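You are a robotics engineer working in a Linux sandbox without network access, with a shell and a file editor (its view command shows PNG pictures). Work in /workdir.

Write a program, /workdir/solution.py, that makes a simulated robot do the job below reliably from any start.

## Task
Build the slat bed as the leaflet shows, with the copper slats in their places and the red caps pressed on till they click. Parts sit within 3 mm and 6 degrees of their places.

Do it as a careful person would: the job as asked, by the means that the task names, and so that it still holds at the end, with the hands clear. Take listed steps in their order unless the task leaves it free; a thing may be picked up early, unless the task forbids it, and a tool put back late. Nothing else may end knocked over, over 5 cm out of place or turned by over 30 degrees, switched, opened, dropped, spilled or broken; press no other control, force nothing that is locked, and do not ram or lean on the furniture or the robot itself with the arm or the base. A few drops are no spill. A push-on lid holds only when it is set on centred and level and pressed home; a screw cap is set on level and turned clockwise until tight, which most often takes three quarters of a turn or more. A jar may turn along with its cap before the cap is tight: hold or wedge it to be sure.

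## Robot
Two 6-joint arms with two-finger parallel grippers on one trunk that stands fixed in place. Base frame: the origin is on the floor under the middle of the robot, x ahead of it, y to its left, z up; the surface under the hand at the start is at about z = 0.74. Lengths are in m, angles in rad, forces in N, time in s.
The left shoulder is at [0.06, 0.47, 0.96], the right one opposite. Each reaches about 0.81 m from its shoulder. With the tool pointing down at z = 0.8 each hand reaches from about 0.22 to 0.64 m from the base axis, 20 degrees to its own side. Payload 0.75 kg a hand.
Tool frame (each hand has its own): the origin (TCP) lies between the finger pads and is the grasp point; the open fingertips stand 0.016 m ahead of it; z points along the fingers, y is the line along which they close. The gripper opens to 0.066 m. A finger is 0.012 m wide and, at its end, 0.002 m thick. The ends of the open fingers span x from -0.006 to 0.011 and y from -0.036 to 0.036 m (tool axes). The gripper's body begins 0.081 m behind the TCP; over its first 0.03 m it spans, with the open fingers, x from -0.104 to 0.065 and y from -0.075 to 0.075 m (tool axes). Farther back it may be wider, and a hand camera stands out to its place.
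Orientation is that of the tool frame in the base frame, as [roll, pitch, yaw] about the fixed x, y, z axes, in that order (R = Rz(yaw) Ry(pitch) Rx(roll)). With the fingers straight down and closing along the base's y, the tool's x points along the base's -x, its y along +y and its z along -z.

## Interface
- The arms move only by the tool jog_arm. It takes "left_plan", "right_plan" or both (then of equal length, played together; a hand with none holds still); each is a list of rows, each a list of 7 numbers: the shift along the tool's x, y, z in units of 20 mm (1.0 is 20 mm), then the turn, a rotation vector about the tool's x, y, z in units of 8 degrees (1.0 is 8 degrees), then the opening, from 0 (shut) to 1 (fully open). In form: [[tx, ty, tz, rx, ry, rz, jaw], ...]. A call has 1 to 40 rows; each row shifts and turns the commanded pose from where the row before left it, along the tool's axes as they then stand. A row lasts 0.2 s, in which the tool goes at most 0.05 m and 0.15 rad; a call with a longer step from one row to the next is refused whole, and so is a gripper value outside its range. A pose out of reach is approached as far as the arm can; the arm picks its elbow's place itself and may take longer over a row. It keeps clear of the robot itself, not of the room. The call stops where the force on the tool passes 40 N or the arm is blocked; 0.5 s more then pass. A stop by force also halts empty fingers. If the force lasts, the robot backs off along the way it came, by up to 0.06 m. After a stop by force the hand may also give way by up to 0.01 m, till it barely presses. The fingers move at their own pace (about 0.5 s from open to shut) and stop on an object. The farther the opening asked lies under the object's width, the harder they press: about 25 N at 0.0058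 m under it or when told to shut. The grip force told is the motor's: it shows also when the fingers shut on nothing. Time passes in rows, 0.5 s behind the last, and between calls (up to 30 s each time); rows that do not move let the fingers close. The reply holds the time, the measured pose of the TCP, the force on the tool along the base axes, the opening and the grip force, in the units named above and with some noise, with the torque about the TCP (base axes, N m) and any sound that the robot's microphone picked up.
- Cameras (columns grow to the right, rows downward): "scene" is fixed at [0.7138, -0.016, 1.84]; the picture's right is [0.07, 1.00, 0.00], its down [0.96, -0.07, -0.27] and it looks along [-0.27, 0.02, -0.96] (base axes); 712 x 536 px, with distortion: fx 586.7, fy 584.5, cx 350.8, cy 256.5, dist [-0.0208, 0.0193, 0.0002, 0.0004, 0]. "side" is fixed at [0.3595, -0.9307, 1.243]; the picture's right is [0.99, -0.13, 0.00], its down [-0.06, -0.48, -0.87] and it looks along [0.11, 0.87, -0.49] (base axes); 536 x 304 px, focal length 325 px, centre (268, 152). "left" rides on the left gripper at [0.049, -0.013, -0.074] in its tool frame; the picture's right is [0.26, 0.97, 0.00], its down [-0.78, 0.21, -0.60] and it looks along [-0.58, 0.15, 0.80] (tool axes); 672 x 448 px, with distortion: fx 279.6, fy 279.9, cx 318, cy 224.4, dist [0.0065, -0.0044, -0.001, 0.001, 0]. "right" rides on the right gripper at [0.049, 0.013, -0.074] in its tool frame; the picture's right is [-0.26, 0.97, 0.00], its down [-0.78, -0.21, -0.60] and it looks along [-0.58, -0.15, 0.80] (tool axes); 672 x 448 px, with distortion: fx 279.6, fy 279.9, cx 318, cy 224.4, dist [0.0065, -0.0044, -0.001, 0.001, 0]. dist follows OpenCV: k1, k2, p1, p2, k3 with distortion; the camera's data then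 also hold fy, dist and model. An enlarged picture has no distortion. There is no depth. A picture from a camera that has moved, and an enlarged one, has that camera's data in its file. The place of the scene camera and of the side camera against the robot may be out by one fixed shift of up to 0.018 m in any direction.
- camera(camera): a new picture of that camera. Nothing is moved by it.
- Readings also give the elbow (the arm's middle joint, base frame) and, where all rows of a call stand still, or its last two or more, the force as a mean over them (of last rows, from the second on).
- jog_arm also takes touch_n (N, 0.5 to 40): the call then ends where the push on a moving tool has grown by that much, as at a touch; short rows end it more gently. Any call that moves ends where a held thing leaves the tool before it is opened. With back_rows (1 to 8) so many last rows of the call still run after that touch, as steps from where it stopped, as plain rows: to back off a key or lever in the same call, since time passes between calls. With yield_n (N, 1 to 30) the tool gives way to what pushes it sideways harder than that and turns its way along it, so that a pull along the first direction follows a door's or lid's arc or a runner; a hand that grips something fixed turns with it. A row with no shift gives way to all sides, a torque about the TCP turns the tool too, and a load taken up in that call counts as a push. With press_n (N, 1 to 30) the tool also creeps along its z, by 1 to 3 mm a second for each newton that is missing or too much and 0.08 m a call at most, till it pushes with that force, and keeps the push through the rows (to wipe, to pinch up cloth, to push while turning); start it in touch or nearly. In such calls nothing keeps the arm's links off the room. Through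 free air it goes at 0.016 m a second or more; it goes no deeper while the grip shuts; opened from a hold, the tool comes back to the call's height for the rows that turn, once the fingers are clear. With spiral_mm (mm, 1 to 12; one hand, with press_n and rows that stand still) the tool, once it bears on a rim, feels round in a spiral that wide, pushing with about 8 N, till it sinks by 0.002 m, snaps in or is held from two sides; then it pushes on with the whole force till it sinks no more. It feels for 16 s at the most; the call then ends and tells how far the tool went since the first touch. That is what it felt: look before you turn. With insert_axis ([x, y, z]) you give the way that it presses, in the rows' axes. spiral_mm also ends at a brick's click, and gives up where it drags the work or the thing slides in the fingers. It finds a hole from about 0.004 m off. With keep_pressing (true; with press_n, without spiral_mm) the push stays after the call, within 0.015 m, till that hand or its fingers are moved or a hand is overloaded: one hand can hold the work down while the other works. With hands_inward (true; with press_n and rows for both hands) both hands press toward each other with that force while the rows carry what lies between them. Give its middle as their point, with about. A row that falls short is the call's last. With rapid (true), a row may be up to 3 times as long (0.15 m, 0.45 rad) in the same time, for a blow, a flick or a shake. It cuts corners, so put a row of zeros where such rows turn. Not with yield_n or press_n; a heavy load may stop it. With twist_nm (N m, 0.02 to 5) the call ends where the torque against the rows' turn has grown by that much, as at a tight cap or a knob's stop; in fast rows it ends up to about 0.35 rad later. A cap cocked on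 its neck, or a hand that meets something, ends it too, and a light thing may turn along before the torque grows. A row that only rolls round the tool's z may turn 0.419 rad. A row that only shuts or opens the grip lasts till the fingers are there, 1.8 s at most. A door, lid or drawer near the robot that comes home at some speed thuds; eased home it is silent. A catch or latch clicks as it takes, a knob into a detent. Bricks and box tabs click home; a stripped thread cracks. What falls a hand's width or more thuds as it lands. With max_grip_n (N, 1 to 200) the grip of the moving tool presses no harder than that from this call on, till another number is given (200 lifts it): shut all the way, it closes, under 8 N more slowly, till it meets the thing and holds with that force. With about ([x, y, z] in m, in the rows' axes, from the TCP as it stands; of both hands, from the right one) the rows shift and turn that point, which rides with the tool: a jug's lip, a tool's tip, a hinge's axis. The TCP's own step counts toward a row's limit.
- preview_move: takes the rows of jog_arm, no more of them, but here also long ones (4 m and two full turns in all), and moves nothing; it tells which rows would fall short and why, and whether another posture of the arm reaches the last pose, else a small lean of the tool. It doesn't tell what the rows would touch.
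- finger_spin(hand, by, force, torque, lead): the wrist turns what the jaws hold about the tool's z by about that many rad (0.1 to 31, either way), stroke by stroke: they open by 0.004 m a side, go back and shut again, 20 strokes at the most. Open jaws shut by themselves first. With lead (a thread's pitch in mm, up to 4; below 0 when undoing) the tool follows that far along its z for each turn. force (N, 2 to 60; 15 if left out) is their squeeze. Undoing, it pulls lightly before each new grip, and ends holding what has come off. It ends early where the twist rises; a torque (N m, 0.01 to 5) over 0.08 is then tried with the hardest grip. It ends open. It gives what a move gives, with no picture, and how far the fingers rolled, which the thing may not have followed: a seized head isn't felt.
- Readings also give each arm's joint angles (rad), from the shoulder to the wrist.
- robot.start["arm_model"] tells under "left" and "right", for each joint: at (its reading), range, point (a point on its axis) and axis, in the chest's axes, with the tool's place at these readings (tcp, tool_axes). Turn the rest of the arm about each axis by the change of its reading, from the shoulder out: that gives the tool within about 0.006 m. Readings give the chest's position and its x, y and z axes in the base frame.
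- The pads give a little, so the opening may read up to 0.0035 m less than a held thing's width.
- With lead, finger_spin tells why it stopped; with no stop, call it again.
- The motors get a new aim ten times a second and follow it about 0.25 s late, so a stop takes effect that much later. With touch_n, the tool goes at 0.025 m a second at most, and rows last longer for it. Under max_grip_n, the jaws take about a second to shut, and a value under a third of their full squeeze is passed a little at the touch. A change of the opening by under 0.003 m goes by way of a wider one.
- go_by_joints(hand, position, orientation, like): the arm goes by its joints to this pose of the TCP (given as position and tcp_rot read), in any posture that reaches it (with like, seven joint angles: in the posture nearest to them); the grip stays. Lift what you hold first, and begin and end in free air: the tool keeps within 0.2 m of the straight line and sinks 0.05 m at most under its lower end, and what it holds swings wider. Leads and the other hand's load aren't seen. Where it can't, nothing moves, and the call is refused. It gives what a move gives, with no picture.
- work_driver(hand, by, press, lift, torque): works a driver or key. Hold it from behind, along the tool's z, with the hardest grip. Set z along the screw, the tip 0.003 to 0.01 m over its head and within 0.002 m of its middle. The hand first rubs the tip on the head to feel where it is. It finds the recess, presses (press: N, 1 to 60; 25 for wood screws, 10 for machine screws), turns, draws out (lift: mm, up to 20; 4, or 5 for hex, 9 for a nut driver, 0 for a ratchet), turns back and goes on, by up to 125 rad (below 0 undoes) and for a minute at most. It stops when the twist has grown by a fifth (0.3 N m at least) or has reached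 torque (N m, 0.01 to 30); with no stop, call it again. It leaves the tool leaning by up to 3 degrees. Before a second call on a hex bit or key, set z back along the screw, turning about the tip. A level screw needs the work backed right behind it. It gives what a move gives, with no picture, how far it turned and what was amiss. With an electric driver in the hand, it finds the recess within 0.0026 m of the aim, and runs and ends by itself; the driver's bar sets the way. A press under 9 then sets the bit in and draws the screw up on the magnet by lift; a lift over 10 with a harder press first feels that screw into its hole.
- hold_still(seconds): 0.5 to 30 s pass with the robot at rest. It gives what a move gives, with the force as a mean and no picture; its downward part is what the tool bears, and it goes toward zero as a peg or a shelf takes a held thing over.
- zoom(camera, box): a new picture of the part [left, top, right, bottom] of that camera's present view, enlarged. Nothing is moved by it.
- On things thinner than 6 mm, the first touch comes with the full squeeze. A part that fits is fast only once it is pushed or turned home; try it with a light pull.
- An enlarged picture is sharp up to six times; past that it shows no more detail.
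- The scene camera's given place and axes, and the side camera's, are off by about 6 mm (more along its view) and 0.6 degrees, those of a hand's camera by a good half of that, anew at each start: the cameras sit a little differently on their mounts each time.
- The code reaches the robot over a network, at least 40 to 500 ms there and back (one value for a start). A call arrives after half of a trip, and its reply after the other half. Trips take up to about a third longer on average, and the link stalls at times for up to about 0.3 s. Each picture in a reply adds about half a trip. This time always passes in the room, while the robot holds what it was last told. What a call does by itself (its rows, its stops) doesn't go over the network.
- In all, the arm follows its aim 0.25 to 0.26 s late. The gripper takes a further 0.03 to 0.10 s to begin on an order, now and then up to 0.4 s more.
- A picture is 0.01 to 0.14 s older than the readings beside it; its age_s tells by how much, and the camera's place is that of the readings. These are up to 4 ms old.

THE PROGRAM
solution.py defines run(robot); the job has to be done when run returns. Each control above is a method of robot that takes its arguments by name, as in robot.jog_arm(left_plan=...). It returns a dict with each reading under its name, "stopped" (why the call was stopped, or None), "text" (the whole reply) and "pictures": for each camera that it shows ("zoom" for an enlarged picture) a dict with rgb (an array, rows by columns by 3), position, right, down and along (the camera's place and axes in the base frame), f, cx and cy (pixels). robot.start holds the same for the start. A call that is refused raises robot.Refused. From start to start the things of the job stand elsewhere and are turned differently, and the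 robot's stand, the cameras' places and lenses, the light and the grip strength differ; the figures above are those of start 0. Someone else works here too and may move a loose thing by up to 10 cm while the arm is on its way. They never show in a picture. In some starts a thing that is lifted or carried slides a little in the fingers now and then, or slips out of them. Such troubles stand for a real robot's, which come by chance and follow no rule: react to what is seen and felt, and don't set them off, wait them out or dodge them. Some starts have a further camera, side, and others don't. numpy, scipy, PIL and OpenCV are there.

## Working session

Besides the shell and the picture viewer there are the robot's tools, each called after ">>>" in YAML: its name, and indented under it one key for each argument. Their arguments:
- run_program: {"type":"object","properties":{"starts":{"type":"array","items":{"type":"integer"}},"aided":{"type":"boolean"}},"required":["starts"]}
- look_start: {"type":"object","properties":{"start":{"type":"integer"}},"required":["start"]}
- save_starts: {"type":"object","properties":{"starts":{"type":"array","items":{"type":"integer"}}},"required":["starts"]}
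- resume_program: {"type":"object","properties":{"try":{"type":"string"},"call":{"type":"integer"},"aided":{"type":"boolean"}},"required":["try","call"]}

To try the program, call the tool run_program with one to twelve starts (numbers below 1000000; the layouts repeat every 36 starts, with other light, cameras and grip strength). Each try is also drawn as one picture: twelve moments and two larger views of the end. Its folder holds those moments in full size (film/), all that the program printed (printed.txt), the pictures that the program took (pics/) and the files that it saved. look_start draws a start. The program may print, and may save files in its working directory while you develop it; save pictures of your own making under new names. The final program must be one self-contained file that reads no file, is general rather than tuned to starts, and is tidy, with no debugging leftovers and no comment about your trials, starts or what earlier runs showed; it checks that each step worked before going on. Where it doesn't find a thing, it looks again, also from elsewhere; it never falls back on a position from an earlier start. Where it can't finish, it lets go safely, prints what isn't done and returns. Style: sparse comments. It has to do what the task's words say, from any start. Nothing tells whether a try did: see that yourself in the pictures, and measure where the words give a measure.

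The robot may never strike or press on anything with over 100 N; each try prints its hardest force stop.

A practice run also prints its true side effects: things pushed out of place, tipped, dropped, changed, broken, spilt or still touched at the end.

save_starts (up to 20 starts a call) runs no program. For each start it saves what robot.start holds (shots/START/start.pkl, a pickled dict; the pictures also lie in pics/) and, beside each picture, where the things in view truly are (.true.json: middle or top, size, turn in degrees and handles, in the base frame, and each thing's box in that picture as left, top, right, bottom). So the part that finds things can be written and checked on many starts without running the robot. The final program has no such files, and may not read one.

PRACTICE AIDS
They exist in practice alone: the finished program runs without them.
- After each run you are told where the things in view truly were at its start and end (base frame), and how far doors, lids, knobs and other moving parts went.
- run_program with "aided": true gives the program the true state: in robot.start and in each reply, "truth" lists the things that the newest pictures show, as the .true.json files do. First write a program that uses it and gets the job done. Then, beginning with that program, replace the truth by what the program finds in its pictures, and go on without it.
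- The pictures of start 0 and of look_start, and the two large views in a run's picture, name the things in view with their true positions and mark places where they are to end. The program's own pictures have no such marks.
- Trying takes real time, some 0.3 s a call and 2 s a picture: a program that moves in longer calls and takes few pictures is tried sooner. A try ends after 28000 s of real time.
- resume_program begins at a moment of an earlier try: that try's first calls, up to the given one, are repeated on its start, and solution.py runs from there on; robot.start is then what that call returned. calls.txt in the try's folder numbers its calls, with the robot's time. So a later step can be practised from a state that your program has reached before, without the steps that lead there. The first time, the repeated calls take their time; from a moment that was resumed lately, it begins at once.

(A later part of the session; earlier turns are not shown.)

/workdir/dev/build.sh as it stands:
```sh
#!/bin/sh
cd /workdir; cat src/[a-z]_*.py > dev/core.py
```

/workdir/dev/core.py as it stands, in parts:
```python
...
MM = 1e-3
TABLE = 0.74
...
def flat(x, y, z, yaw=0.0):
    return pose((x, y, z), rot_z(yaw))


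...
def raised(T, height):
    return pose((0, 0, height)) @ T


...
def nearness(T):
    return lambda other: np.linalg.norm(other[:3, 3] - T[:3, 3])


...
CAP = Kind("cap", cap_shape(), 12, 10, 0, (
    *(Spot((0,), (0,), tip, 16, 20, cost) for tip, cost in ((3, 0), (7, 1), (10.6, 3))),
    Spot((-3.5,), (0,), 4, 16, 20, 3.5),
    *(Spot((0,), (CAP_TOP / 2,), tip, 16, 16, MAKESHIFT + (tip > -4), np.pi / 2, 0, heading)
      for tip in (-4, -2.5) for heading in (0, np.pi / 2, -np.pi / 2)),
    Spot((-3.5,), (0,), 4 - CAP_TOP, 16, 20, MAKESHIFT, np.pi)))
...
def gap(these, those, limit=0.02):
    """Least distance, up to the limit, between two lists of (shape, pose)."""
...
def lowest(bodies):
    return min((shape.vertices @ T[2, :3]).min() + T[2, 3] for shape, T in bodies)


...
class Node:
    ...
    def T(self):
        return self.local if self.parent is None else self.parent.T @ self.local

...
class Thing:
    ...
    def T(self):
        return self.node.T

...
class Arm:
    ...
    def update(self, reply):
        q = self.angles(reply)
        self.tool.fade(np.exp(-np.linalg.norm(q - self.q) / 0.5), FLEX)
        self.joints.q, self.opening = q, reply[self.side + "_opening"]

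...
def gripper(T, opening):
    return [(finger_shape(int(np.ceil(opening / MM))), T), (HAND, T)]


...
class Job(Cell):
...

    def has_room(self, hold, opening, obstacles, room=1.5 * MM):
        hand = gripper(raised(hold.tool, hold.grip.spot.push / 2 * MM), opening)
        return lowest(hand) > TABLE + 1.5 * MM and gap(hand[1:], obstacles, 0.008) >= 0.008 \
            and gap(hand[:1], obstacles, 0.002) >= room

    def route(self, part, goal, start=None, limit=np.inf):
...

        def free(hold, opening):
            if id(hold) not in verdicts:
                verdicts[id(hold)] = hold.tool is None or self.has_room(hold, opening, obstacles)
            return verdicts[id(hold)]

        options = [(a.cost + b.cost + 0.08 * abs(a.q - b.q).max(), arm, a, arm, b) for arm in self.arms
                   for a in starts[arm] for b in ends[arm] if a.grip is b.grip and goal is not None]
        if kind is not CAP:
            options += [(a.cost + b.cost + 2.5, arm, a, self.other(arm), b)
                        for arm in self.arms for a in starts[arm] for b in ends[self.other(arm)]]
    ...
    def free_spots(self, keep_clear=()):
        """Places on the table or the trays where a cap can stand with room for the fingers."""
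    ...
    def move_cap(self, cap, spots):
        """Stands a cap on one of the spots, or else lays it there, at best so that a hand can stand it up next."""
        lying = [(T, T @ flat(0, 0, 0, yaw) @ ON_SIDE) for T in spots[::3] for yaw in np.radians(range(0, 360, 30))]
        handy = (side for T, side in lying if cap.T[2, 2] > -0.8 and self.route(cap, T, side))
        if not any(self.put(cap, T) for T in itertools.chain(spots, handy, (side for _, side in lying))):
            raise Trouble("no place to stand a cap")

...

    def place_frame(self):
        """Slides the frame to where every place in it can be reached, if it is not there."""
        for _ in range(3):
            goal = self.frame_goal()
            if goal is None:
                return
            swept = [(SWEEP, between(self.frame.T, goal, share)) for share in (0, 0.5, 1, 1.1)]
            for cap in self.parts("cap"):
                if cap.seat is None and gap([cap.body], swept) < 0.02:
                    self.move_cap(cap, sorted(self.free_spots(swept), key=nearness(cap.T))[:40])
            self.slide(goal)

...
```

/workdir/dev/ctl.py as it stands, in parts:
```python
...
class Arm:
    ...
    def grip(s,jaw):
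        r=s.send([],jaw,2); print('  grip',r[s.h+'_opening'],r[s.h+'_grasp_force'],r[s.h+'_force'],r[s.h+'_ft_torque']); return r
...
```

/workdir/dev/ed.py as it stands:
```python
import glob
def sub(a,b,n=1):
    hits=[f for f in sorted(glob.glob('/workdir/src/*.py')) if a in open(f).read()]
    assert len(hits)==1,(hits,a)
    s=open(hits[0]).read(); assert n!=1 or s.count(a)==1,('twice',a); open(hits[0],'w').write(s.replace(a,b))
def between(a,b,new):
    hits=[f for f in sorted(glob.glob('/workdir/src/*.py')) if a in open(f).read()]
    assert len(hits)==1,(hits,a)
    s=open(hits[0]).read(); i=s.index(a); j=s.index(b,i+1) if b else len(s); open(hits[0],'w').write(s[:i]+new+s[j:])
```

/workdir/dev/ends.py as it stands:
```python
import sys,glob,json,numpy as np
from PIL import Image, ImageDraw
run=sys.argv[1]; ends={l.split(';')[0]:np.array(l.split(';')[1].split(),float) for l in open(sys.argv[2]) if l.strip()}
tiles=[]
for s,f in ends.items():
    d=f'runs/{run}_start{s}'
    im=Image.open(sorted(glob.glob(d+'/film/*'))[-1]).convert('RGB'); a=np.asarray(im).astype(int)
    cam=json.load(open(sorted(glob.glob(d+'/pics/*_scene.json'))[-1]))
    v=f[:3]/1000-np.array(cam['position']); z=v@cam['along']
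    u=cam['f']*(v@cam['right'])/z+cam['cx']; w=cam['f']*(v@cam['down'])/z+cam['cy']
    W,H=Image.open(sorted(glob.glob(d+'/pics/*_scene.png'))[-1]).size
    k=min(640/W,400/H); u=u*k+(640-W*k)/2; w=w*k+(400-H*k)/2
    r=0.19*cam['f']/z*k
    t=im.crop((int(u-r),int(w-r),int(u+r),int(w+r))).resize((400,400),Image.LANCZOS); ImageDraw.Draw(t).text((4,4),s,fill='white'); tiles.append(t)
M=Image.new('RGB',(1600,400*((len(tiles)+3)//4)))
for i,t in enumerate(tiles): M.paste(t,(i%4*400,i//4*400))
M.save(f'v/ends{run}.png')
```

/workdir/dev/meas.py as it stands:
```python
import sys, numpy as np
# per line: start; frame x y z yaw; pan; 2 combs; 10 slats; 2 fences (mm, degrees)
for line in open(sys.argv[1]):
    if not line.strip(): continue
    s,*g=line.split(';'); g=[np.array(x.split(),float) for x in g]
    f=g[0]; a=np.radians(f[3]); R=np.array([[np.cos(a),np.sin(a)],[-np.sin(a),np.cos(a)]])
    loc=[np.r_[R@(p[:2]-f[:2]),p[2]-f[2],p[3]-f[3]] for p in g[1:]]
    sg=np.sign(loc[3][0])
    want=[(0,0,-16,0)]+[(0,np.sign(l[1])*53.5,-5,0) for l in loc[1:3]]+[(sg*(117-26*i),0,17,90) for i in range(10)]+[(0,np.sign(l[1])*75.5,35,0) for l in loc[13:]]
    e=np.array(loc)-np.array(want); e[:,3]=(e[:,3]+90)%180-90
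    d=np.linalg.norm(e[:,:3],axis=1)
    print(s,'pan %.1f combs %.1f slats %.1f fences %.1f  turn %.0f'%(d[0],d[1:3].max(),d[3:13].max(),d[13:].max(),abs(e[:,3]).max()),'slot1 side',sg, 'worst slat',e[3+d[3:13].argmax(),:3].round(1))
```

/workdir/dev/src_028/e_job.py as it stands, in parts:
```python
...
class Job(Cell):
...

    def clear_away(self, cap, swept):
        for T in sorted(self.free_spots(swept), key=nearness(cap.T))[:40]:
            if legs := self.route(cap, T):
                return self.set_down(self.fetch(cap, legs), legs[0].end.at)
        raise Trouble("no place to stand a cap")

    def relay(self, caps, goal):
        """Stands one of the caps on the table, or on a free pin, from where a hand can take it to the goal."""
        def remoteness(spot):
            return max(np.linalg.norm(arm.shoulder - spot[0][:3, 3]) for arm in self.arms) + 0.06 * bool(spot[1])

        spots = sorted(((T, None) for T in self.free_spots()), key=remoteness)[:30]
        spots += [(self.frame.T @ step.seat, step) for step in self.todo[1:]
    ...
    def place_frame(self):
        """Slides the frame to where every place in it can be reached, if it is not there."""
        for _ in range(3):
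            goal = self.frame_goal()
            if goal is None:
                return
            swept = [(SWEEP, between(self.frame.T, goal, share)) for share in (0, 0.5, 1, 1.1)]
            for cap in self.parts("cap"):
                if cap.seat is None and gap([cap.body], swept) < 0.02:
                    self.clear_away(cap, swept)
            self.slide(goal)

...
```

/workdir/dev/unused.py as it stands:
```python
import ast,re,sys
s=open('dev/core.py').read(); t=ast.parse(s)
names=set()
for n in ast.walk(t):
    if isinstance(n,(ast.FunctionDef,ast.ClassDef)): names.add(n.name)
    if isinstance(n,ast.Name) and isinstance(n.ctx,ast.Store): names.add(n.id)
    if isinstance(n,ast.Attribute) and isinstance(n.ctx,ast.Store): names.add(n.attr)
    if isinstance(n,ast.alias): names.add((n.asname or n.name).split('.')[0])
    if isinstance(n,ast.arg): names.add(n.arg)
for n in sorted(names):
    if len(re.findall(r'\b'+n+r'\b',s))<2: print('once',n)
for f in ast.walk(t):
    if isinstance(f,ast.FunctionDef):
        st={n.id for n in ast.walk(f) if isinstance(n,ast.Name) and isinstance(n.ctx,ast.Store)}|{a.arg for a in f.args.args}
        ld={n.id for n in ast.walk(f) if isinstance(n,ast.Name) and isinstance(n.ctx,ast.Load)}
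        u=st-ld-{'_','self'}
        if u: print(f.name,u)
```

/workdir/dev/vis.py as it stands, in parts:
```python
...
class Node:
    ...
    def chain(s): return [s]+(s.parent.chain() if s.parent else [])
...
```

```bash
cd /workdir; cat > /tmp/e1.py <<'E'
from ed import *
sub('''    def has_room(self, hold, opening, obstacles, room=1.5 * MM):
        hand = gripper(raised(hold.tool, hold.grip.spot.push / 2 * MM), opening)
        return lowest(hand) > TABLE + 1.5 * MM and gap(hand[1:], obstacles, 0.008) >= 0.008 \\
''','''    def has_room(self, hold, opening, obstacles, room=1.5 * MM, margin=0.008):
        """Whether the fingers have so much room, and the rest of the hand so much margin."""
        hand = gripper(raised(hold.tool, hold.grip.spot.push / 2 * MM), opening)
        return lowest(hand) > TABLE + 1.5 * MM and gap(hand[1:], obstacles, margin) >= margin \\
''')
sub('''        def free(hold, opening):
            if id(hold) not in verdicts:
                verdicts[id(hold)] = hold.tool is None or self.has_room(hold, opening, obstacles)
            return verdicts[id(hold)]

''','''        def free(hold, opening):
            if id(hold) not in verdicts:
                verdicts[id(hold)] = hold.tool is None or self.has_room(hold, opening, obstacles)
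            return verdicts[id(hold)]

        firsts = sorted(itertools.chain(*starts.values()), key=lambda hold: hold.cost)
        if kind is CAP and start is None and not any(free(hold, hold.grip.wide) for hold in firsts):
            verdicts.update({id(hold): self.has_room(hold, hold.grip.wide, obstacles, MM, 2 * MM) for hold in firsts})
''')
sub('''                if cap.seat is None and gap([cap.body], swept) < 0.02:
                    self.move_cap(cap, sorted(self.free_spots(swept), key=nearness(cap.T))[:40])
''','''                x, y = cap.T[:2, 3]
                room = 0.06 if x > 0.6 else 0.02        # far back, the hand has to lean over the frame
                if cap.seat is None and gap([cap.body], swept, room) < room:
                    self.move_cap(cap, sorted(self.free_spots(swept), key=nearness(flat(min(x, 0.5), y, TABLE)))[:40])
''')
E
PYTHONPATH=$PYTHONPATH:dev python /tmp/e1.py; sh dev/build.sh; awk 'length>120' dev/core.py; PYTHONPATH=$PYTHONPATH:dev python dev/t70.py | tail -1 | cut -c1-200; time (PYTHONPATH=$PYTHONPATH:dev python dev/dry.py > /tmp/dry.out 2>&1); cut -c1-170 /tmp/dry.out | sed 's/rows.*//'; grep -c '{' /tmp/dry.out
```

```text
       [ 0. ,  0. ,  0. ,  1. ]]), q=array([ 0.1,  0.3,  2.3,  1. ,  0.9, -2.4])))]
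 0 ok slide2 (448 -6 -144)>(398 4 -144) Rpin edge-53 ho0 pa0.0 co0.0 sl0.1 fe0.2 ca0.9 
 1 ok slide2 (596 -53 -87)>(466 -63 -87) Rpin edge-7 ho5 pa0.0 co0.2 sl2.0 fe0.6 ca0.2 
 2 ok r>up[ 305. -181.] slide2 (506 -59 1)>(406 11 1) Rpin edge-23 ho1 ca0.2 pa0.0 co0.9 sl0.9 fe1.1 
 3 ok slide2 (482 -73 -174)>(402 -43 -174) edge-34 ho0 pa0.0 co0.0 sl0.9 fe0.1 ca1.0 
 4 ok slide2 (563 27 170)>(443 37 180) Rpin edge-84 ho2 pa0.2 co0.7 sl1.2 fe1.1 ca0.6 
 5 ok slide2 (512 1 85)>(362 21 85) Rpin edge+34 ho0 pa0.0 co0.0 sl0.7 fe0.2 ca0.6 
 6 ok slide2 (547 45 -142)>(447 35 -142) Rpin Rpin edge-103 ho0 pa0.2 co0.3 sl0.2 fe0.3 ca0.6 
 7 ok slide2 (571 -15 162)>(441 25 -178) Rpin edge-89 ho2 pa0.1 co0.7 sl1.1 fe1.1 ca0.4 
 8 ok slide2 (573 19 -10)>(413 19 0) Rpin edge-64 ho1 pa0.0 co1.4 sl1.1 fe1.1 ca0.2 
 9 ok fakecap slide2 (571 27 -3)>(401 27 -3) Rpin edge-81 ho2 pa0.0 co0.7 sl0.6 fe1.1 ca0.3 
10 ok slide2 (498 -24 -13)>(398 16 -3) Rpin edge-34 ho1 pa0.0 co1.3 sl0.5 fe1.1 ca0.4 
11 ok slide2 (512 -102 -92)>(402 -92 -92) edge+32 ho5 pa0.0 co0.0 sl1.4 fe0.0 ca0.3 
12 ok r>up[ 505. -184.] slide2 (558 -30 -171)>(438 10 -171) Rpin edge-101 ho0 ca0.6 pa0.0 co0.8 sl0.5 fe1.3 
13 ok slide2 (466 6 177)>(406 16 177) Rpin edge-26 ho1 pa0.0 co1.6 sl0.7 fe0.7 ca0.2 
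14 ok r>up[ 465. -491.] r>up[ 505. -491.] r>up[ 465. -531.] slide1 (645 -111 -93)>(475 -101 -93) edge+2 ho7 ca1.0 pa0.0 co0.0 sl3.4 fe0.2 
15 ok r>up[ 345. -142.] slide2 (504 -14 175)>(404 26 175) Rpin edge-30 ho2 ca0.2 pa0.0 co0.7 sl0.6 fe0.7 
16 ok r>up[625. -92.] slide2 (470 60 16)>(420 -0 16) Rpin edge-26 ho0 ca1.8 pa0.0 co0.2 sl0.3 fe0.6 
17 ok slide2 (489 2 -90)>(369 2 -90) r>up[575.  -2.] Rtab edge+54 ho1 pa0.0 co0.0 sl1.3 fe0.1 ca1.0 
18 ok  edge+162 ho7 pa0.0 co0.2 sl2.1 fe0.4 ca0.3 
19 ok slide2 (552 -62 -7)>(442 -102 -7) edge-45 ho5 pa0.0 co0.0 sl1.6 fe0.1 ca0.6 
20 ok slide2 (514 34 -89)>(374 34 -89) Rpin edge+6 ho1 pa0.0 co0.2 sl1.6 fe0.3 ca0.5 
21 ok slide2 (481 2 -28)>(411 -18 -28) edge-40 ho5 pa0.0 co0.6 sl2.0 fe1.5 ca0.7 
22 ok slide2 (541 -90 167)>(441 -100 167) edge-52 ho6 pa0.0 co0.0 sl1.6 fe0.2 ca0.5 
23 ok  edge+33 ho4 pa0.0 co0.0 sl1.4 fe0.0 ca0.4 
24 ok slide2 (503 -23 21)>(423 -13 21) Rpin edge-76 ho0 pa0.0 co0.2 sl0.3 fe0.2 ca0.6 
25 ok slide2 (484 -92 179)>(374 -82 179) edge-5 ho0 pa0.0 co0.0 sl1.6 fe0.0 ca0.4 
26 ok slide2 (451 -3 179)>(411 7 179) Rpin edge-18 ho1 pa0.0 co0.8 sl1.0 fe0.7 ca0.2 
27 ok r>up[ 305. -264.] slide2 (538 -50 -88)>(388 -40 -88) edge+18 ho3 ca0.7 pa0.0 co0.0 sl1.4 fe0.0 
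28 ok  edge+94 ho8 pa0.0 co0.0 sl2.1 fe0.0 ca0.3 
29 ok fakecap slide2 (551 -18 -1)>(411 22 -1) Rpin edge-68 ho1 pa0.0 co1.9 sl0.5 fe1.1 ca0.2 
30 ok slide2 (501 -105 -89)>(421 -95 -89) edge+53 ho6 pa0.0 co0.0 sl1.7 fe0.1 ca0.5 
31 ok  edge+154 ho6 pa0.0 co0.0 sl1.8 fe0.0 ca0.2 
32 ok r>up[ 365. -532.] r>up[305.  68.] slide2 (520 -147 -91)>(370 -137 -91) edge+2 ho6 ca0.1 pa0.0 co0.0 sl2.0 fe0.0 
33 ok r>up[ 305. -202.] slide2 (518 -18 15)>(418 -18 15) Rpin edge-27 ho0 ca0.4 pa0.0 co0.1 sl0.6 fe0.2 
34 ok r>up[ 505. -479.] slide2 (613 -103 -90)>(463 -83 -90) edge-2 ho6 ca1.1 pa0.0 co0.1 sl1.2 fe0.2 
35 ok fakecap r>up[ 435. -492.] r>up[ 475. -492.] slide2 (542 -110 -171)>(472 -190 -171) edge-17 ho8 ca0.4 pa0.0 co0.0 sl1.6 fe0.0 
0
real	4m6.408s
user	8m4.515s
sys	0m0.385s
```

```bash
cd /workdir; grep -n "def nearness" -A3 src/a_geometry.py; cat > /tmp/e2.py <<'E'
from ed import *
sub('''                x, y = cap.T[:2, 3]
                room = 0.06 if x > 0.6 else 0.02        # far back, the hand has to lean over the frame
                if cap.seat is None and gap([cap.body], swept, room) < room:
                    self.move_cap(cap, sorted(self.free_spots(swept), key=nearness(flat(min(x, 0.5), y, TABLE)))[:40])
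''','''                self.clear_away(cap, swept)
''')
sub('''    def place_frame(self):
''','''    def clear_away(self, cap, swept):
        """Moves a cap that the frame would hit or, far back where the hand has to lean, would screen."""
        def effort(T):
            stretch = min(np.linalg.norm((arm.shoulder - T[:3, 3])[:2]) for arm in self.arms)
            return np.linalg.norm((T - cap.T)[:2, 3]) + 5 * max(0, stretch - 0.55)

        room = 0.06 if cap.T[0, 3] > 0.6 else 0.02
        if gap([cap.body], swept, room) < room:
            self.move_cap(cap, sorted(self.free_spots(swept), key=effort)[:40])

    def place_frame(self):
''')
E
PYTHONPATH=$PYTHONPATH:dev python /tmp/e2.py; sh dev/build.sh; awk 'length>120' dev/core.py; time (PYTHONPATH=$PYTHONPATH:dev python dev/dry.py 2 12 14 15 16 27 32 33 34 35 > /tmp/dry.out 2>&1); cut -c1-170 /tmp/dry.out | sed 's/rows.*//'; grep -c '{' /tmp/dry.out; sh dev/dq.sh 1 2 12 14 15 16 27 32 33 34 35
```

```text
107:def nearness(T):
108-    return lambda other: np.linalg.norm(other[:3, 3] - T[:3, 3])
109-
110-
 2 ok r>up[ 305. -181.] slide2 (506 -59 1)>(406 11 1) Rpin edge-23 ho1 ca0.2 pa0.0 co0.9 sl0.9 fe1.1 
12 ok r>up[ 505. -184.] slide2 (558 -30 -171)>(438 10 -171) Rpin edge-101 ho0 ca0.6 pa0.0 co0.8 sl0.5 fe1.3 
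14 ok r>up[ 465. -491.] r>up[ 505. -491.] r>up[ 465. -531.] slide1 (645 -111 -93)>(475 -101 -93) edge+2 ho7 ca1.0 pa0.0 co0.0 sl3.4 fe0.2 
15 ok r>up[ 345. -142.] slide2 (504 -14 175)>(404 26 175) Rpin edge-30 ho2 ca0.2 pa0.0 co0.7 sl0.6 fe0.7 
16 ok r>up[ 405. -332.] slide2 (470 60 16)>(420 -0 16) Rpin edge-26 ho0 ca0.5 pa0.0 co0.2 sl0.3 fe0.6 
27 ok r>up[ 305. -264.] slide2 (538 -50 -88)>(388 -40 -88) edge+18 ho3 ca0.7 pa0.0 co0.0 sl1.4 fe0.0 
32 ok r>up[ 365. -532.] r>up[305.  68.] slide2 (520 -147 -91)>(370 -137 -91) edge+2 ho6 ca0.1 pa0.0 co0.0 sl2.0 fe0.0 
33 ok r>up[ 305. -202.] slide2 (518 -18 15)>(418 -18 15) Rpin edge-27 ho0 ca0.4 pa0.0 co0.1 sl0.6 fe0.2 
34 ok r>up[ 505. -479.] slide2 (613 -103 -90)>(463 -83 -90) edge-2 ho6 ca1.1 pa0.0 co0.1 sl1.2 fe0.2 
35 ok fakecap r>up[ 435. -492.] r>up[ 475. -492.] slide2 (542 -110 -171)>(472 -190 -171) edge-17 ho8 ca0.4 pa0.0 co0.0 sl1.6 fe0.0 
0
 2 ok ho0 co0.6 sl0.5 fe1.0 |12 ok ho0 co1.0 sl0.6 fe1.0 |14 ok ho7 co0.0 sl3.4 |15 ok ho2 co0.7 sl0.6 |16 ok ho0 co0.2 sl0.3 |27 ok ho3 co0.0 sl1.2 |32 ok ho6 co0.0 sl1.4 |33 ok ho0 co0.2 sl0.5 |34 ok ho6 ca1.0 co0.0 sl1.2 |35 ok ho8 co0.0 sl1.6 |

real	1m11.194s
user	2m17.709s
sys	0m0.187s
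```

```bash
cd /workdir; python dev/unused.py; cp dev/core.py solution.py; cp -r src dev/src_046
```

```text
(no output)
```

>>> run_program:
  starts: [2015,2051,2024,2025,2026,2027,2028,2029,2030,2031,2032,2033]

```text
start 2015: the program ran to its end; ended at 1630 s after 737 calls; force stops 1, the hardest at 40 N; side effects: none; picture: runs/046_start2015/film.png
truly, at the start (base frame, m): slat frame middle [0.542, -0.111, 0.773], turned -171.0 degrees; slag pan middle [0.587, -0.557, 0.755], turned 0.0 degrees; slat comb middle [0.535, -0.367, 0.768], turned 0.0 degrees; slat comb middle [0.535, -0.397, 0.768], turned 0.0 degrees; steel slat middle [0.455, 0.18, 0.769], turned 5.0 degrees; steel slat middle [0.457, 0.154, 0.769], turned 5.0 degrees; copper slat middle [0.447, 0.283, 0.769], turned 5.0 degrees; steel slat middle [0.459, 0.128, 0.769], turned 5.0 degrees; copper slat middle [0.449, 0.258, 0.769], turned 5.0 degrees; copper slat middle [0.451, 0.232, 0.769], turned 5.0 degrees; steel slat middle [0.461, 0.102, 0.769], turned 5.0 degrees; copper slat middle [0.453, 0.206, 0.769], turned 5.0 degrees; steel slat middle [0.463, 0.076, 0.769], turned 5.0 degrees; steel slat middle [0.465, 0.05, 0.769], turned 5.0 degrees; fence middle [0.535, -0.44, 0.763], turned 0.0 degrees; fence middle [0.496, -0.676, 0.758], turned -10.0 degrees
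truly, at the end (base frame, m): slat frame middle [0.469, -0.221, 0.773], turned -172.0 degrees; slag pan middle [0.469, -0.221, 0.757], turned 8.0 degrees; slat comb middle [0.461, -0.168, 0.768], turned 8.0 degrees; slat comb middle [0.477, -0.275, 0.768], turned 8.0 degrees; steel slat middle [0.585, -0.207, 0.79], turned 98.0 degrees; steel slat middle [0.56, -0.209, 0.79], turned -82.0 degrees; copper slat middle [0.534, -0.213, 0.79], turned 98.0 degrees; steel slat middle [0.508, -0.217, 0.79], turned -82.0 degrees; copper slat middle [0.482, -0.221, 0.79], turned -82.0 degrees; copper slat middle [0.456, -0.224, 0.79], turned 98.0 degrees; steel slat middle [0.43, -0.227, 0.79], turned 98.0 degrees; copper slat middle [0.405, -0.231, 0.79], turned 98.0 degrees; steel slat middle [0.379, -0.233, 0.79], turned 98.0 degrees; steel slat middle [0.353, -0.238, 0.79], turned -82.0 degrees; fence middle [0.459, -0.146, 0.808], turned 8.0 degrees; fence middle [0.48, -0.296, 0.808], turned 8.0 degrees
The slat bed is built.

start 2051: the program ran to its end; ended at 1508 s after 734 calls; force stops 1, the hardest at 40 N; side effects: none; picture: runs/046_start2051/film.png
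truly, at the start (base frame, m): slat frame middle [0.542, -0.111, 0.773], turned -171.0 degrees; slag pan middle [0.587, -0.557, 0.755], turned 0.0 degrees; slat comb middle [0.535, -0.367, 0.768], turned 0.0 degrees; slat comb middle [0.535, -0.397, 0.768], turned 0.0 degrees; steel slat middle [0.455, 0.18, 0.769], turned 5.0 degrees; steel slat middle [0.457, 0.154, 0.769], turned 5.0 degrees; copper slat middle [0.447, 0.283, 0.769], turned 5.0 degrees; steel slat middle [0.459, 0.128, 0.769], turned 5.0 degrees; copper slat middle [0.449, 0.258, 0.769], turned 5.0 degrees; copper slat middle [0.451, 0.232, 0.769], turned 5.0 degrees; steel slat middle [0.461, 0.102, 0.769], turned 5.0 degrees; copper slat middle [0.453, 0.206, 0.769], turned 5.0 degrees; steel slat middle [0.463, 0.076, 0.769], turned 5.0 degrees; steel slat middle [0.465, 0.05, 0.769], turned 5.0 degrees; fence middle [0.535, -0.44, 0.763], turned 0.0 degrees; fence middle [0.496, -0.676, 0.758], turned -10.0 degrees
truly, at the end (base frame, m): slat frame middle [0.471, -0.22, 0.773], turned -172.0 degrees; slag pan middle [0.471, -0.22, 0.757], turned 8.0 degrees; slat comb middle [0.463, -0.166, 0.768], turned 8.0 degrees; slat comb middle [0.478, -0.273, 0.768], turned 8.0 degrees; steel slat middle [0.587, -0.204, 0.79], turned 98.0 degrees; steel slat middle [0.561, -0.208, 0.79], turned -82.0 degrees; copper slat middle [0.535, -0.211, 0.79], turned 98.0 degrees; steel slat middle [0.509, -0.215, 0.79], turned -82.0 degrees; copper slat middle [0.484, -0.217, 0.79], turned -82.0 degrees; copper slat middle [0.458, -0.223, 0.79], turned 98.0 degrees; steel slat middle [0.432, -0.225, 0.79], turned 98.0 degrees; copper slat middle [0.406, -0.23, 0.79], turned 98.0 degrees; steel slat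 middle [0.381, -0.231, 0.79], turned 98.0 degrees; steel slat middle [0.355, -0.236, 0.79], turned -82.0 degrees; fence middle [0.461, -0.144, 0.808], turned 8.0 degrees; fence middle [0.482, -0.295, 0.808], turned 8.0 degrees
The slat bed is built.

start 2024: the program ran to its end; ended at 1530 s after 682 calls; force stops 0; side effects: none; picture: runs/046_start2024/film.png
truly, at the start (base frame, m): slat frame middle [0.573, 0.019, 0.773], turned -10.0 degrees; slag pan middle [0.606, -0.394, 0.755], turned -1.0 degrees; slat comb middle [0.558, -0.203, 0.768], turned -1.0 degrees; slat comb middle [0.557, -0.233, 0.768], turned -1.0 degrees; steel slat middle [0.557, 0.323, 0.769], turned -8.0 degrees; steel slat middle [0.554, 0.298, 0.769], turned -8.0 degrees; copper slat middle [0.572, 0.426, 0.769], turned -8.0 degrees; steel slat middle [0.55, 0.272, 0.769], turned -8.0 degrees; copper slat middle [0.568, 0.401, 0.769], turned -8.0 degrees; copper slat middle [0.564, 0.375, 0.769], turned -8.0 degrees; steel slat middle [0.546, 0.246, 0.769], turned -8.0 degrees; copper slat middle [0.561, 0.349, 0.769], turned -8.0 degrees; steel slat middle [0.543, 0.22, 0.769], turned -8.0 degrees; steel slat middle [0.539, 0.195, 0.769], turned -8.0 degrees; fence middle [0.556, -0.276, 0.763], turned -1.0 degrees; fence middle [0.555, -0.321, 0.763], turned -1.0 degrees
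truly, at the end (base frame, m): slat frame middle [0.413, 0.02, 0.771], turned -1.0 degrees; slag pan middle [0.412, 0.02, 0.755], turned -1.0 degrees; slat comb middle [0.413, 0.074, 0.767], turned -1.0 degrees; slat comb middle [0.411, -0.034, 0.767], turned -1.0 degrees; steel slat middle [0.529, 0.018, 0.79], turned -91.0 degrees; steel slat middle [0.503, 0.019, 0.79], turned -91.0 degrees; copper slat middle [0.477, 0.019, 0.789], turned -91.0 degrees; steel slat middle [0.451, 0.019, 0.789], turned -91.0 degrees; copper slat middle [0.425, 0.02, 0.788], turned -91.0 degrees; copper slat middle [0.399, 0.02, 0.788], turned -91.0 degrees; steel slat middle [0.373, 0.021, 0.788], turned -91.0 degrees; copper slat middle [0.347, 0.02, 0.787], turned -91.0 degrees; steel slat middle [0.321, 0.022, 0.787], turned -91.0 degrees; steel slat middle [0.295, 0.021, 0.787], turned -91.0 degrees; fence middle [0.413, 0.096, 0.806], turned 179.0 degrees; fence middle [0.411, -0.056, 0.806], turned -1.0 degrees
The slat bed is built.

start 2025: the program ran to its end; ended at 1596 s after 659 calls; force stops 0; side effects: none; picture: runs/046_start2025/film.png
truly, at the start (base frame, m): slat frame middle [0.571, 0.027, 0.773], turned -3.0 degrees; slag pan middle [0.587, -0.407, 0.755], turned 0.0 degrees; slat comb middle [0.535, -0.217, 0.768], turned 0.0 degrees; slat comb middle [0.535, -0.247, 0.768], turned 0.0 degrees; steel slat middle [0.521, 0.332, 0.769], turned -10.0 degrees; steel slat middle [0.517, 0.306, 0.769], turned -10.0 degrees; copper slat middle [0.539, 0.434, 0.769], turned -10.0 degrees; steel slat middle [0.512, 0.28, 0.769], turned -10.0 degrees; copper slat middle [0.535, 0.408, 0.769], turned -10.0 degrees; copper slat middle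 [0.53, 0.383, 0.769], turned -10.0 degrees; steel slat middle [0.508, 0.255, 0.769], turned -10.0 degrees; copper slat middle [0.526, 0.357, 0.769], turned -10.0 degrees; steel slat middle [0.503, 0.229, 0.769], turned -10.0 degrees; steel slat middle [0.499, 0.204, 0.769], turned -10.0 degrees; fence middle [0.535, -0.29, 0.763], turned 0.0 degrees; fence middle [0.535, -0.335, 0.763], turned 0.0 degrees
truly, at the end (base frame, m): slat frame middle [0.41, 0.029, 0.771], turned -3.0 degrees; slag pan middle [0.41, 0.029, 0.755], turned -3.0 degrees; slat comb middle [0.413, 0.083, 0.767], turned 177.0 degrees; slat comb middle [0.407, -0.025, 0.767], turned -3.0 degrees; steel slat middle [0.526, 0.024, 0.79], turned 87.0 degrees; steel slat middle [0.5, 0.025, 0.79], turned 87.0 degrees; copper slat middle [0.475, 0.026, 0.789], turned -93.0 degrees; steel slat middle [0.449, 0.028, 0.789], turned -93.0 degrees; copper slat middle [0.422, 0.028, 0.788], turned -93.0 degrees; copper slat middle [0.397, 0.029, 0.788], turned -93.0 degrees; steel slat middle [0.37, 0.032, 0.788], turned -93.0 degrees; copper slat middle [0.344, 0.033, 0.787], turned -93.0 degrees; steel slat middle [0.319, 0.035, 0.787], turned -93.0 degrees; steel slat middle [0.293, 0.036, 0.787], turned -93.0 degrees; fence middle [0.414, 0.105, 0.806], turned 177.0 degrees; fence middle [0.406, -0.047, 0.806], turned -3.0 degrees
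The slat bed is built.

start 2026: the program ran to its end; ended at 1682 s after 731 calls; force stops 4, the hardest at 40 N; side effects: none; picture: runs/046_start2026/film.png
truly, at the start (base frame, m): slat frame middle [0.498, -0.024, 0.773], turned -13.0 degrees; slag pan middle [0.537, -0.457, 0.755], turned 0.0 degrees; slat comb middle [0.485, -0.267, 0.768], turned 0.0 degrees; slat comb middle [0.485, -0.297, 0.768], turned 0.0 degrees; steel slat middle [0.442, 0.281, 0.769], turned -6.0 degrees; steel slat middle [0.439, 0.255, 0.769], turned -6.0 degrees; copper slat middle [0.452, 0.385, 0.769], turned -6.0 degrees; steel slat middle [0.437, 0.229, 0.769], turned -6.0 degrees; copper slat middle [0.449, 0.359, 0.769], turned -6.0 degrees; copper slat middle [0.447, 0.333, 0.769], turned -6.0 degrees; steel slat middle [0.434, 0.203, 0.769], turned -6.0 degrees; copper slat middle [0.444, 0.307, 0.769], turned -6.0 degrees; steel slat middle [0.432, 0.178, 0.769], turned -6.0 degrees; steel slat middle [0.429, 0.152, 0.769], turned -6.0 degrees; fence middle [0.524, -0.198, 0.758], turned -1.0 degrees; fence middle [0.481, -0.34, 0.763], turned -175.0 degrees
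truly, at the end (base frame, m): slat frame middle [0.407, 0.016, 0.773], turned -4.0 degrees; slag pan middle [0.406, 0.016, 0.757], turned -3.0 degrees; slat comb middle [0.41, 0.07, 0.768], turned 176.0 degrees; slat comb middle [0.403, -0.038, 0.768], turned -4.0 degrees; steel slat middle [0.523, 0.009, 0.79], turned 86.0 degrees; steel slat middle [0.497, 0.01, 0.79], turned 86.0 degrees; copper slat middle [0.471, 0.011, 0.79], turned 86.0 degrees; steel slat middle [0.446, 0.013, 0.79], turned -94.0 degrees; copper slat middle [0.42, 0.015, 0.79], turned -94.0 degrees; copper slat middle [0.393, 0.017, 0.79], turned -94.0 degrees; steel slat middle [0.367, 0.019, 0.79], turned -94.0 degrees; copper slat middle [0.342, 0.02, 0.79], turned -94.0 degrees; steel slat middle [0.316, 0.021, 0.79], turned -94.0 degrees; steel slat middle [0.29, 0.023, 0.79], turned -94.0 degrees; fence middle [0.411, 0.091, 0.808], turned 176.0 degrees; fence middle [0.402, -0.06, 0.808], turned 176.0 degrees
The slat bed is built.

start 2027: the program ran to its end; ended at 1414 s after 651 calls; force stops 0; side effects: none; picture: runs/046_start2027/film.png
truly, at the start (base frame, m): slat frame middle [0.512, -0.102, 0.773], turned -92.0 degrees; slag pan middle [0.554, -0.517, 0.755], turned -4.0 degrees; slat comb middle [0.515, -0.324, 0.768], turned -4.0 degrees; slat comb middle [0.513, -0.354, 0.768], turned -4.0 degrees; steel slat middle [0.538, 0.238, 0.769], turned 10.0 degrees; steel slat middle [0.543, 0.212, 0.769], turned 10.0 degrees; copper slat middle [0.52, 0.34, 0.769], turned 10.0 degrees; steel slat middle [0.547, 0.187, 0.769], turned 10.0 degrees; copper slat middle [0.525, 0.315, 0.769], turned 10.0 degrees; copper slat middle [0.529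, 0.289, 0.769], turned 10.0 degrees; steel slat middle [0.552, 0.161, 0.769], turned 10.0 degrees; copper slat middle [0.534, 0.264, 0.769], turned 10.0 degrees; steel slat middle [0.556, 0.136, 0.769], turned 10.0 degrees; steel slat middle [0.561, 0.11, 0.769], turned 10.0 degrees; fence middle [0.51, -0.397, 0.763], turned -4.0 degrees; fence middle [0.507, -0.441, 0.763], turned -4.0 degrees
truly, at the end (base frame, m): slat frame middle [0.401, -0.093, 0.773], turned -92.0 degrees; slag pan middle [0.401, -0.093, 0.757], turned 88.0 degrees; slat comb middle [0.348, -0.091, 0.768], turned 88.0 degrees; slat comb middle [0.456, -0.094, 0.768], turned 88.0 degrees; steel slat middle [0.406, 0.025, 0.79], turned -2.0 degrees; steel slat middle [0.405, -0.002, 0.79], turned -2.0 degrees; copper slat middle [0.403, -0.028, 0.79], turned -2.0 degrees; steel slat middle [0.403, -0.054, 0.79], turned -2.0 degrees; copper slat middle [0.401, -0.08, 0.79], turned -2.0 degrees; copper slat middle [0.401, -0.105, 0.79], turned 178.0 degrees; steel slat middle [0.399, -0.132, 0.79], turned 178.0 degrees; copper slat middle [0.398, -0.157, 0.79], turned 178.0 degrees; steel slat middle [0.397, -0.184, 0.79], turned -2.0 degrees; steel slat middle [0.397, -0.209, 0.79], turned -2.0 degrees; fence middle [0.326, -0.09, 0.808], turned 88.0 degrees; fence middle [0.478, -0.095, 0.808], turned 88.0 degrees
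The slat bed is built.

start 2028: the program ran to its end; ended at 1280 s after 609 calls; force stops 0; side effects: none; picture: runs/046_start2028/film.png
truly, at the start (base frame, m): slat frame middle [0.558, -0.03, 0.773], turned -171.0 degrees; slag pan middle [0.628, -0.441, 0.755], turned 2.0 degrees; slat comb middle [0.571, -0.253, 0.768], turned 2.0 degrees; slat comb middle [0.572, -0.283, 0.768], turned 2.0 degrees; steel slat middle [0.616, 0.293, 0.769], turned 2.0 degrees; steel slat middle [0.617, 0.267, 0.769], turned 2.0 degrees; copper slat middle [0.613, 0.397, 0.769], turned 2.0 degrees; steel slat middle [0.618, 0.241, 0.769], turned 2.0 degrees; copper slat middle [0.614, 0.371, 0.769], turned 2.0 degrees; copper slat middle [0.614, 0.345, 0.769], turned 2.0 degrees; steel slat middle [0.618, 0.215, 0.769], turned 2.0 degrees; copper slat middle [0.615, 0.319, 0.769], turned 2.0 degrees; steel slat middle [0.619, 0.189, 0.769], turned 2.0 degrees; steel slat middle [0.62, 0.163, 0.769], turned 2.0 degrees; fence middle [0.573, -0.326, 0.763], turned 2.0 degrees; fence middle [0.574, -0.371, 0.763], turned 2.0 degrees
truly, at the end (base frame, m): slat frame middle [0.427, 0.009, 0.771], turned -171.0 degrees; slag pan middle [0.426, 0.01, 0.755], turned 9.0 degrees; slat comb middle [0.418, 0.062, 0.766], turned 9.0 degrees; slat comb middle [0.434, -0.044, 0.767], turned 9.0 degrees; steel slat middle [0.541, 0.027, 0.79], turned -81.0 degrees; steel slat middle [0.516, 0.024, 0.79], turned -81.0 degrees; copper slat middle [0.49, 0.02, 0.789], turned -81.0 degrees; steel slat middle [0.464, 0.015, 0.789], turned -81.0 degrees; copper slat middle [0.439, 0.011, 0.788], turned -81.0 degrees; copper slat middle [0.413, 0.007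, 0.788], turned -81.0 degrees; steel slat middle [0.387, 0.003, 0.787], turned -81.0 degrees; copper slat middle [0.361, -0.001, 0.787], turned -81.0 degrees; steel slat middle [0.335, -0.004, 0.786], turned -81.0 degrees; steel slat middle [0.31, -0.009, 0.786], turned -81.0 degrees; fence middle [0.414, 0.085, 0.806], turned 9.0 degrees; fence middle [0.438, -0.065, 0.806], turned 9.0 degrees
The slat bed is built.

start 2029: the program ran to its end; ended at 1256 s after 616 calls; force stops 0; side effects: none; picture: runs/046_start2029/film.png
truly, at the start (base frame, m): slat frame middle [0.466, 0.006, 0.773], turned 177.0 degrees; slag pan middle [0.537, -0.457, 0.755], turned 0.0 degrees; slat comb middle [0.485, -0.267, 0.768], turned 0.0 degrees; slat comb middle [0.485, -0.297, 0.768], turned 0.0 degrees; steel slat middle [0.473, 0.273, 0.769], turned -1.0 degrees; steel slat middle [0.472, 0.247, 0.769], turned -1.0 degrees; copper slat middle [0.474, 0.377, 0.769], turned -1.0 degrees; steel slat middle [0.472, 0.221, 0.769], turned -1.0 degrees; copper slat middle [0.473, 0.351, 0.769], turned -1.0 degrees; copper slat middle [0.473, 0.325, 0.769], turned -1.0 degrees; steel slat middle [0.472, 0.195, 0.769], turned -1.0 degrees; copper slat middle [0.473, 0.299, 0.769], turned -1.0 degrees; steel slat middle [0.471, 0.169, 0.769], turned -1.0 degrees; steel slat middle [0.471, 0.143, 0.769], turned -1.0 degrees; fence middle [0.485, -0.34, 0.763], turned 0.0 degrees; fence middle [0.485, -0.385, 0.763], turned 0.0 degrees
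truly, at the end (base frame, m): slat frame middle [0.406, 0.015, 0.773], turned 177.0 degrees; slag pan middle [0.407, 0.015, 0.757], turned 177.0 degrees; slat comb middle [0.409, 0.069, 0.768], turned 177.0 degrees; slat comb middle [0.404, -0.039, 0.768], turned -3.0 degrees; steel slat middle [0.524, 0.009, 0.79], turned 87.0 degrees; steel slat middle [0.498, 0.011, 0.79], turned 87.0 degrees; copper slat middle [0.472, 0.012, 0.79], turned 87.0 degrees; steel slat middle [0.445, 0.013, 0.79], turned 87.0 degrees; copper slat middle [0.42, 0.014, 0.79], turned -93.0 degrees; copper slat middle [0.393, 0.016, 0.79], turned -93.0 degrees; steel slat middle [0.368, 0.016, 0.79], turned -93.0 degrees; copper slat middle [0.342, 0.017, 0.79], turned -93.0 degrees; steel slat middle [0.316, 0.019, 0.79], turned -93.0 degrees; steel slat middle [0.29, 0.021, 0.79], turned -93.0 degrees; fence middle [0.41, 0.09, 0.808], turned -3.0 degrees; fence middle [0.403, -0.061, 0.808], turned -3.0 degrees
The slat bed is built.

start 2030: the program ran to its end; ended at 1543 s after 717 calls; force stops 0; side effects: none; picture: runs/046_start2030/film.png
truly, at the start (base frame, m): slat frame middle [0.645, -0.111, 0.773], turned -93.0 degrees; slag pan middle [0.637, -0.512, 0.755], turned 1.0 degrees; slat comb middle [0.581, -0.323, 0.768], turned 1.0 degrees; slat comb middle [0.582, -0.353, 0.768], turned 1.0 degrees; steel slat middle [0.532, 0.229, 0.769], turned -12.0 degrees; steel slat middle [0.527, 0.204, 0.769], turned -12.0 degrees; copper slat middle [0.553, 0.331, 0.769], turned -12.0 degrees; steel slat middle [0.521, 0.178, 0.769], turned -12.0 degrees; copper slat middle [0.548, 0.305, 0.769], turned -12.0 degrees; copper slat middle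 [0.542, 0.28, 0.769], turned -12.0 degrees; steel slat middle [0.516, 0.153, 0.769], turned -12.0 degrees; copper slat middle [0.537, 0.254, 0.769], turned -12.0 degrees; steel slat middle [0.511, 0.127, 0.769], turned -12.0 degrees; steel slat middle [0.505, 0.102, 0.769], turned -12.0 degrees; fence middle [0.583, -0.396, 0.763], turned 1.0 degrees; fence middle [0.584, -0.441, 0.763], turned 1.0 degrees
truly, at the end (base frame, m): slat frame middle [0.461, -0.095, 0.773], turned -91.0 degrees; slag pan middle [0.461, -0.095, 0.757], turned 89.0 degrees; slat comb middle [0.408, -0.094, 0.768], turned 89.0 degrees; slat comb middle [0.516, -0.097, 0.768], turned 89.0 degrees; steel slat middle [0.464, 0.021, 0.79], turned -1.0 degrees; steel slat middle [0.462, -0.004, 0.79], turned -2.0 degrees; copper slat middle [0.463, -0.031, 0.79], turned -1.0 degrees; steel slat middle [0.461, -0.057, 0.79], turned -1.0 degrees; copper slat middle [0.462, -0.082, 0.79], turned 179.0 degrees; copper slat middle [0.461, -0.108, 0.79], turned 179.0 degrees; steel slat middle [0.461, -0.135, 0.79], turned 179.0 degrees; copper slat middle [0.46, -0.16, 0.79], turned 179.0 degrees; steel slat middle [0.46, -0.186, 0.79], turned 179.0 degrees; steel slat middle [0.46, -0.213, 0.79], turned -1.0 degrees; fence middle [0.386, -0.094, 0.808], turned 89.0 degrees; fence middle [0.538, -0.096, 0.808], turned 89.0 degrees
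The slat bed is built.

start 2031: the program ran to its end; ended at 1612 s after 652 calls; force stops 0; side effects: none; picture: runs/046_start2031/film.png
truly, at the start (base frame, m): slat frame middle [0.504, -0.014, 0.773], turned 175.0 degrees; slag pan middle [0.537, -0.407, 0.755], turned 0.0 degrees; slat comb middle [0.485, -0.217, 0.768], turned 0.0 degrees; slat comb middle [0.485, -0.247, 0.768], turned 0.0 degrees; steel slat middle [0.528, 0.333, 0.769], turned 4.0 degrees; steel slat middle [0.53, 0.307, 0.769], turned 4.0 degrees; copper slat middle [0.52, 0.436, 0.769], turned 4.0 degrees; steel slat middle [0.532, 0.281, 0.769], turned 4.0 degrees; copper slat middle [0.522, 0.41, 0.769], turned 4.0 degrees; copper slat middle [0.524, 0.384, 0.769], turned 4.0 degrees; steel slat middle [0.534, 0.255, 0.769], turned 4.0 degrees; copper slat middle [0.526, 0.359, 0.769], turned 4.0 degrees; steel slat middle [0.536, 0.229, 0.769], turned 4.0 degrees; steel slat middle [0.538, 0.203, 0.769], turned 4.0 degrees; fence middle [0.485, -0.29, 0.763], turned 0.0 degrees; fence middle [0.485, -0.335, 0.763], turned 0.0 degrees
truly, at the end (base frame, m): slat frame middle [0.406, 0.028, 0.773], turned 175.0 degrees; slag pan middle [0.406, 0.028, 0.757], turned -5.0 degrees; slat comb middle [0.411, 0.082, 0.768], turned 175.0 degrees; slat comb middle [0.402, -0.026, 0.768], turned -5.0 degrees; steel slat middle [0.523, 0.019, 0.79], turned 85.0 degrees; steel slat middle [0.497, 0.021, 0.79], turned 85.0 degrees; copper slat middle [0.471, 0.023, 0.79], turned 85.0 degrees; steel slat middle [0.445, 0.026, 0.79], turned -95.0 degrees; copper slat middle [0.419, 0.027, 0.79], turned -95.0 degrees; copper slat middle [0.394, 0.029, 0.79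], turned -95.0 degrees; steel slat middle [0.367, 0.032, 0.79], turned -95.0 degrees; copper slat middle [0.342, 0.034, 0.79], turned -95.0 degrees; steel slat middle [0.316, 0.035, 0.79], turned -95.0 degrees; steel slat middle [0.29, 0.037, 0.79], turned -95.0 degrees; fence middle [0.412, 0.104, 0.808], turned -5.0 degrees; fence middle [0.4, -0.047, 0.808], turned -5.0 degrees
The slat bed is built.

start 2032: the program ran to its end; ended at 1404 s after 609 calls; force stops 1, the hardest at 40 N; side effects: none; picture: runs/046_start2032/film.png
truly, at the start (base frame, m): slat frame middle [0.47, 0.06, 0.773], turned 16.0 degrees; slag pan middle [0.537, -0.357, 0.755], turned 0.0 degrees; slat comb middle [0.485, -0.167, 0.768], turned 0.0 degrees; slat comb middle [0.485, -0.197, 0.768], turned 0.0 degrees; steel slat middle [0.467, 0.376, 0.769], turned 9.0 degrees; steel slat middle [0.471, 0.351, 0.769], turned 9.0 degrees; copper slat middle [0.451, 0.479, 0.769], turned 9.0 degrees; steel slat middle [0.475, 0.325, 0.769], turned 9.0 degrees; copper slat middle [0.455, 0.454, 0.769], turned 9.0 degrees; copper slat middle [0.459, 0.428, 0.769], turned 9.0 degrees; steel slat middle [0.478, 0.299, 0.769], turned 9.0 degrees; copper slat middle [0.463, 0.402, 0.769], turned 9.0 degrees; steel slat middle [0.482, 0.274, 0.769], turned 9.0 degrees; steel slat middle [0.486, 0.248, 0.769], turned 9.0 degrees; fence middle [0.485, -0.24, 0.763], turned 0.0 degrees; fence middle [0.485, -0.285, 0.763], turned 0.0 degrees
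truly, at the end (base frame, m): slat frame middle [0.413, 0.005, 0.773], turned 17.0 degrees; slag pan middle [0.413, 0.005, 0.757], turned -162.0 degrees; slat comb middle [0.397, 0.056, 0.768], turned 17.0 degrees; slat comb middle [0.429, -0.047, 0.768], turned 17.0 degrees; steel slat middle [0.524, 0.041, 0.79], turned 107.0 degrees; steel slat middle [0.5, 0.031, 0.79], turned -73.0 degrees; copper slat middle [0.475, 0.025, 0.79], turned -73.0 degrees; steel slat middle [0.45, 0.017, 0.79], turned -73.0 degrees; copper slat middle [0.426, 0.008, 0.79], turned -73.0 degrees; copper slat middle [0.4, 0.001, 0.79], turned -73.0 degrees; steel slat middle [0.376, -0.007, 0.79], turned -72.0 degrees; copper slat middle [0.351, -0.015, 0.79], turned -73.0 degrees; steel slat middle [0.326, -0.022, 0.79], turned -72.0 degrees; steel slat middle [0.301, -0.03, 0.79], turned -73.0 degrees; fence middle [0.391, 0.077, 0.808], turned 17.0 degrees; fence middle [0.436, -0.067, 0.808], turned 17.0 degrees
The slat bed is built.

start 2033: the program ran to its end; ended at 1313 s after 605 calls; force stops 0; side effects: none; picture: runs/046_start2033/film.png
truly, at the start (base frame, m): slat frame middle [0.489, 0.003, 0.773], turned -90.0 degrees; slag pan middle [0.487, -0.407, 0.755], turned 0.0 degrees; slat comb middle [0.435, -0.217, 0.768], turned 0.0 degrees; slat comb middle [0.435, -0.247, 0.768], turned 0.0 degrees; steel slat middle [0.411, 0.333, 0.769], turned -5.0 degrees; steel slat middle [0.408, 0.307, 0.769], turned -5.0 degrees; copper slat middle [0.42, 0.437, 0.769], turned -5.0 degrees; steel slat middle [0.406, 0.281, 0.769], turned -5.0 degrees; copper slat middle [0.417, 0.411, 0.769], turned -5.0 degrees; copper slat middle [0.415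, 0.385, 0.769], turned -5.0 degrees; steel slat middle [0.404, 0.255, 0.769], turned -5.0 degrees; copper slat middle [0.413, 0.359, 0.769], turned -5.0 degrees; steel slat middle [0.402, 0.229, 0.769], turned -5.0 degrees; steel slat middle [0.399, 0.204, 0.769], turned -5.0 degrees; fence middle [0.435, -0.29, 0.763], turned 0.0 degrees; fence middle [0.435, -0.335, 0.763], turned 0.0 degrees
truly, at the end (base frame, m): slat frame middle [0.379, 0.003, 0.773], turned -90.0 degrees; slag pan middle [0.379, 0.004, 0.757], turned 90.0 degrees; slat comb middle [0.325, 0.003, 0.768], turned 90.0 degrees; slat comb middle [0.433, 0.002, 0.768], turned 90.0 degrees; steel slat middle [0.38, 0.119, 0.79], turned 0.0 degrees; steel slat middle [0.379, 0.093, 0.79], turned 0.0 degrees; copper slat middle [0.38, 0.068, 0.79], turned 0.0 degrees; steel slat middle [0.38, 0.041, 0.79], turned 0.0 degrees; copper slat middle [0.379, 0.015, 0.79], turned 0.0 degrees; copper slat middle [0.379, -0.011, 0.79], turned 0.0 degrees; steel slat middle [0.378, -0.036, 0.79], turned 0.0 degrees; copper slat middle [0.378, -0.063, 0.79], turned 180.0 degrees; steel slat middle [0.378, -0.088, 0.79], turned 180.0 degrees; steel slat middle [0.379, -0.114, 0.79], turned 0.0 degrees; fence middle [0.303, 0.003, 0.808], turned 90.0 degrees; fence middle [0.455, 0.003, 0.808], turned -90.0 degrees
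The slat bed is built.
```

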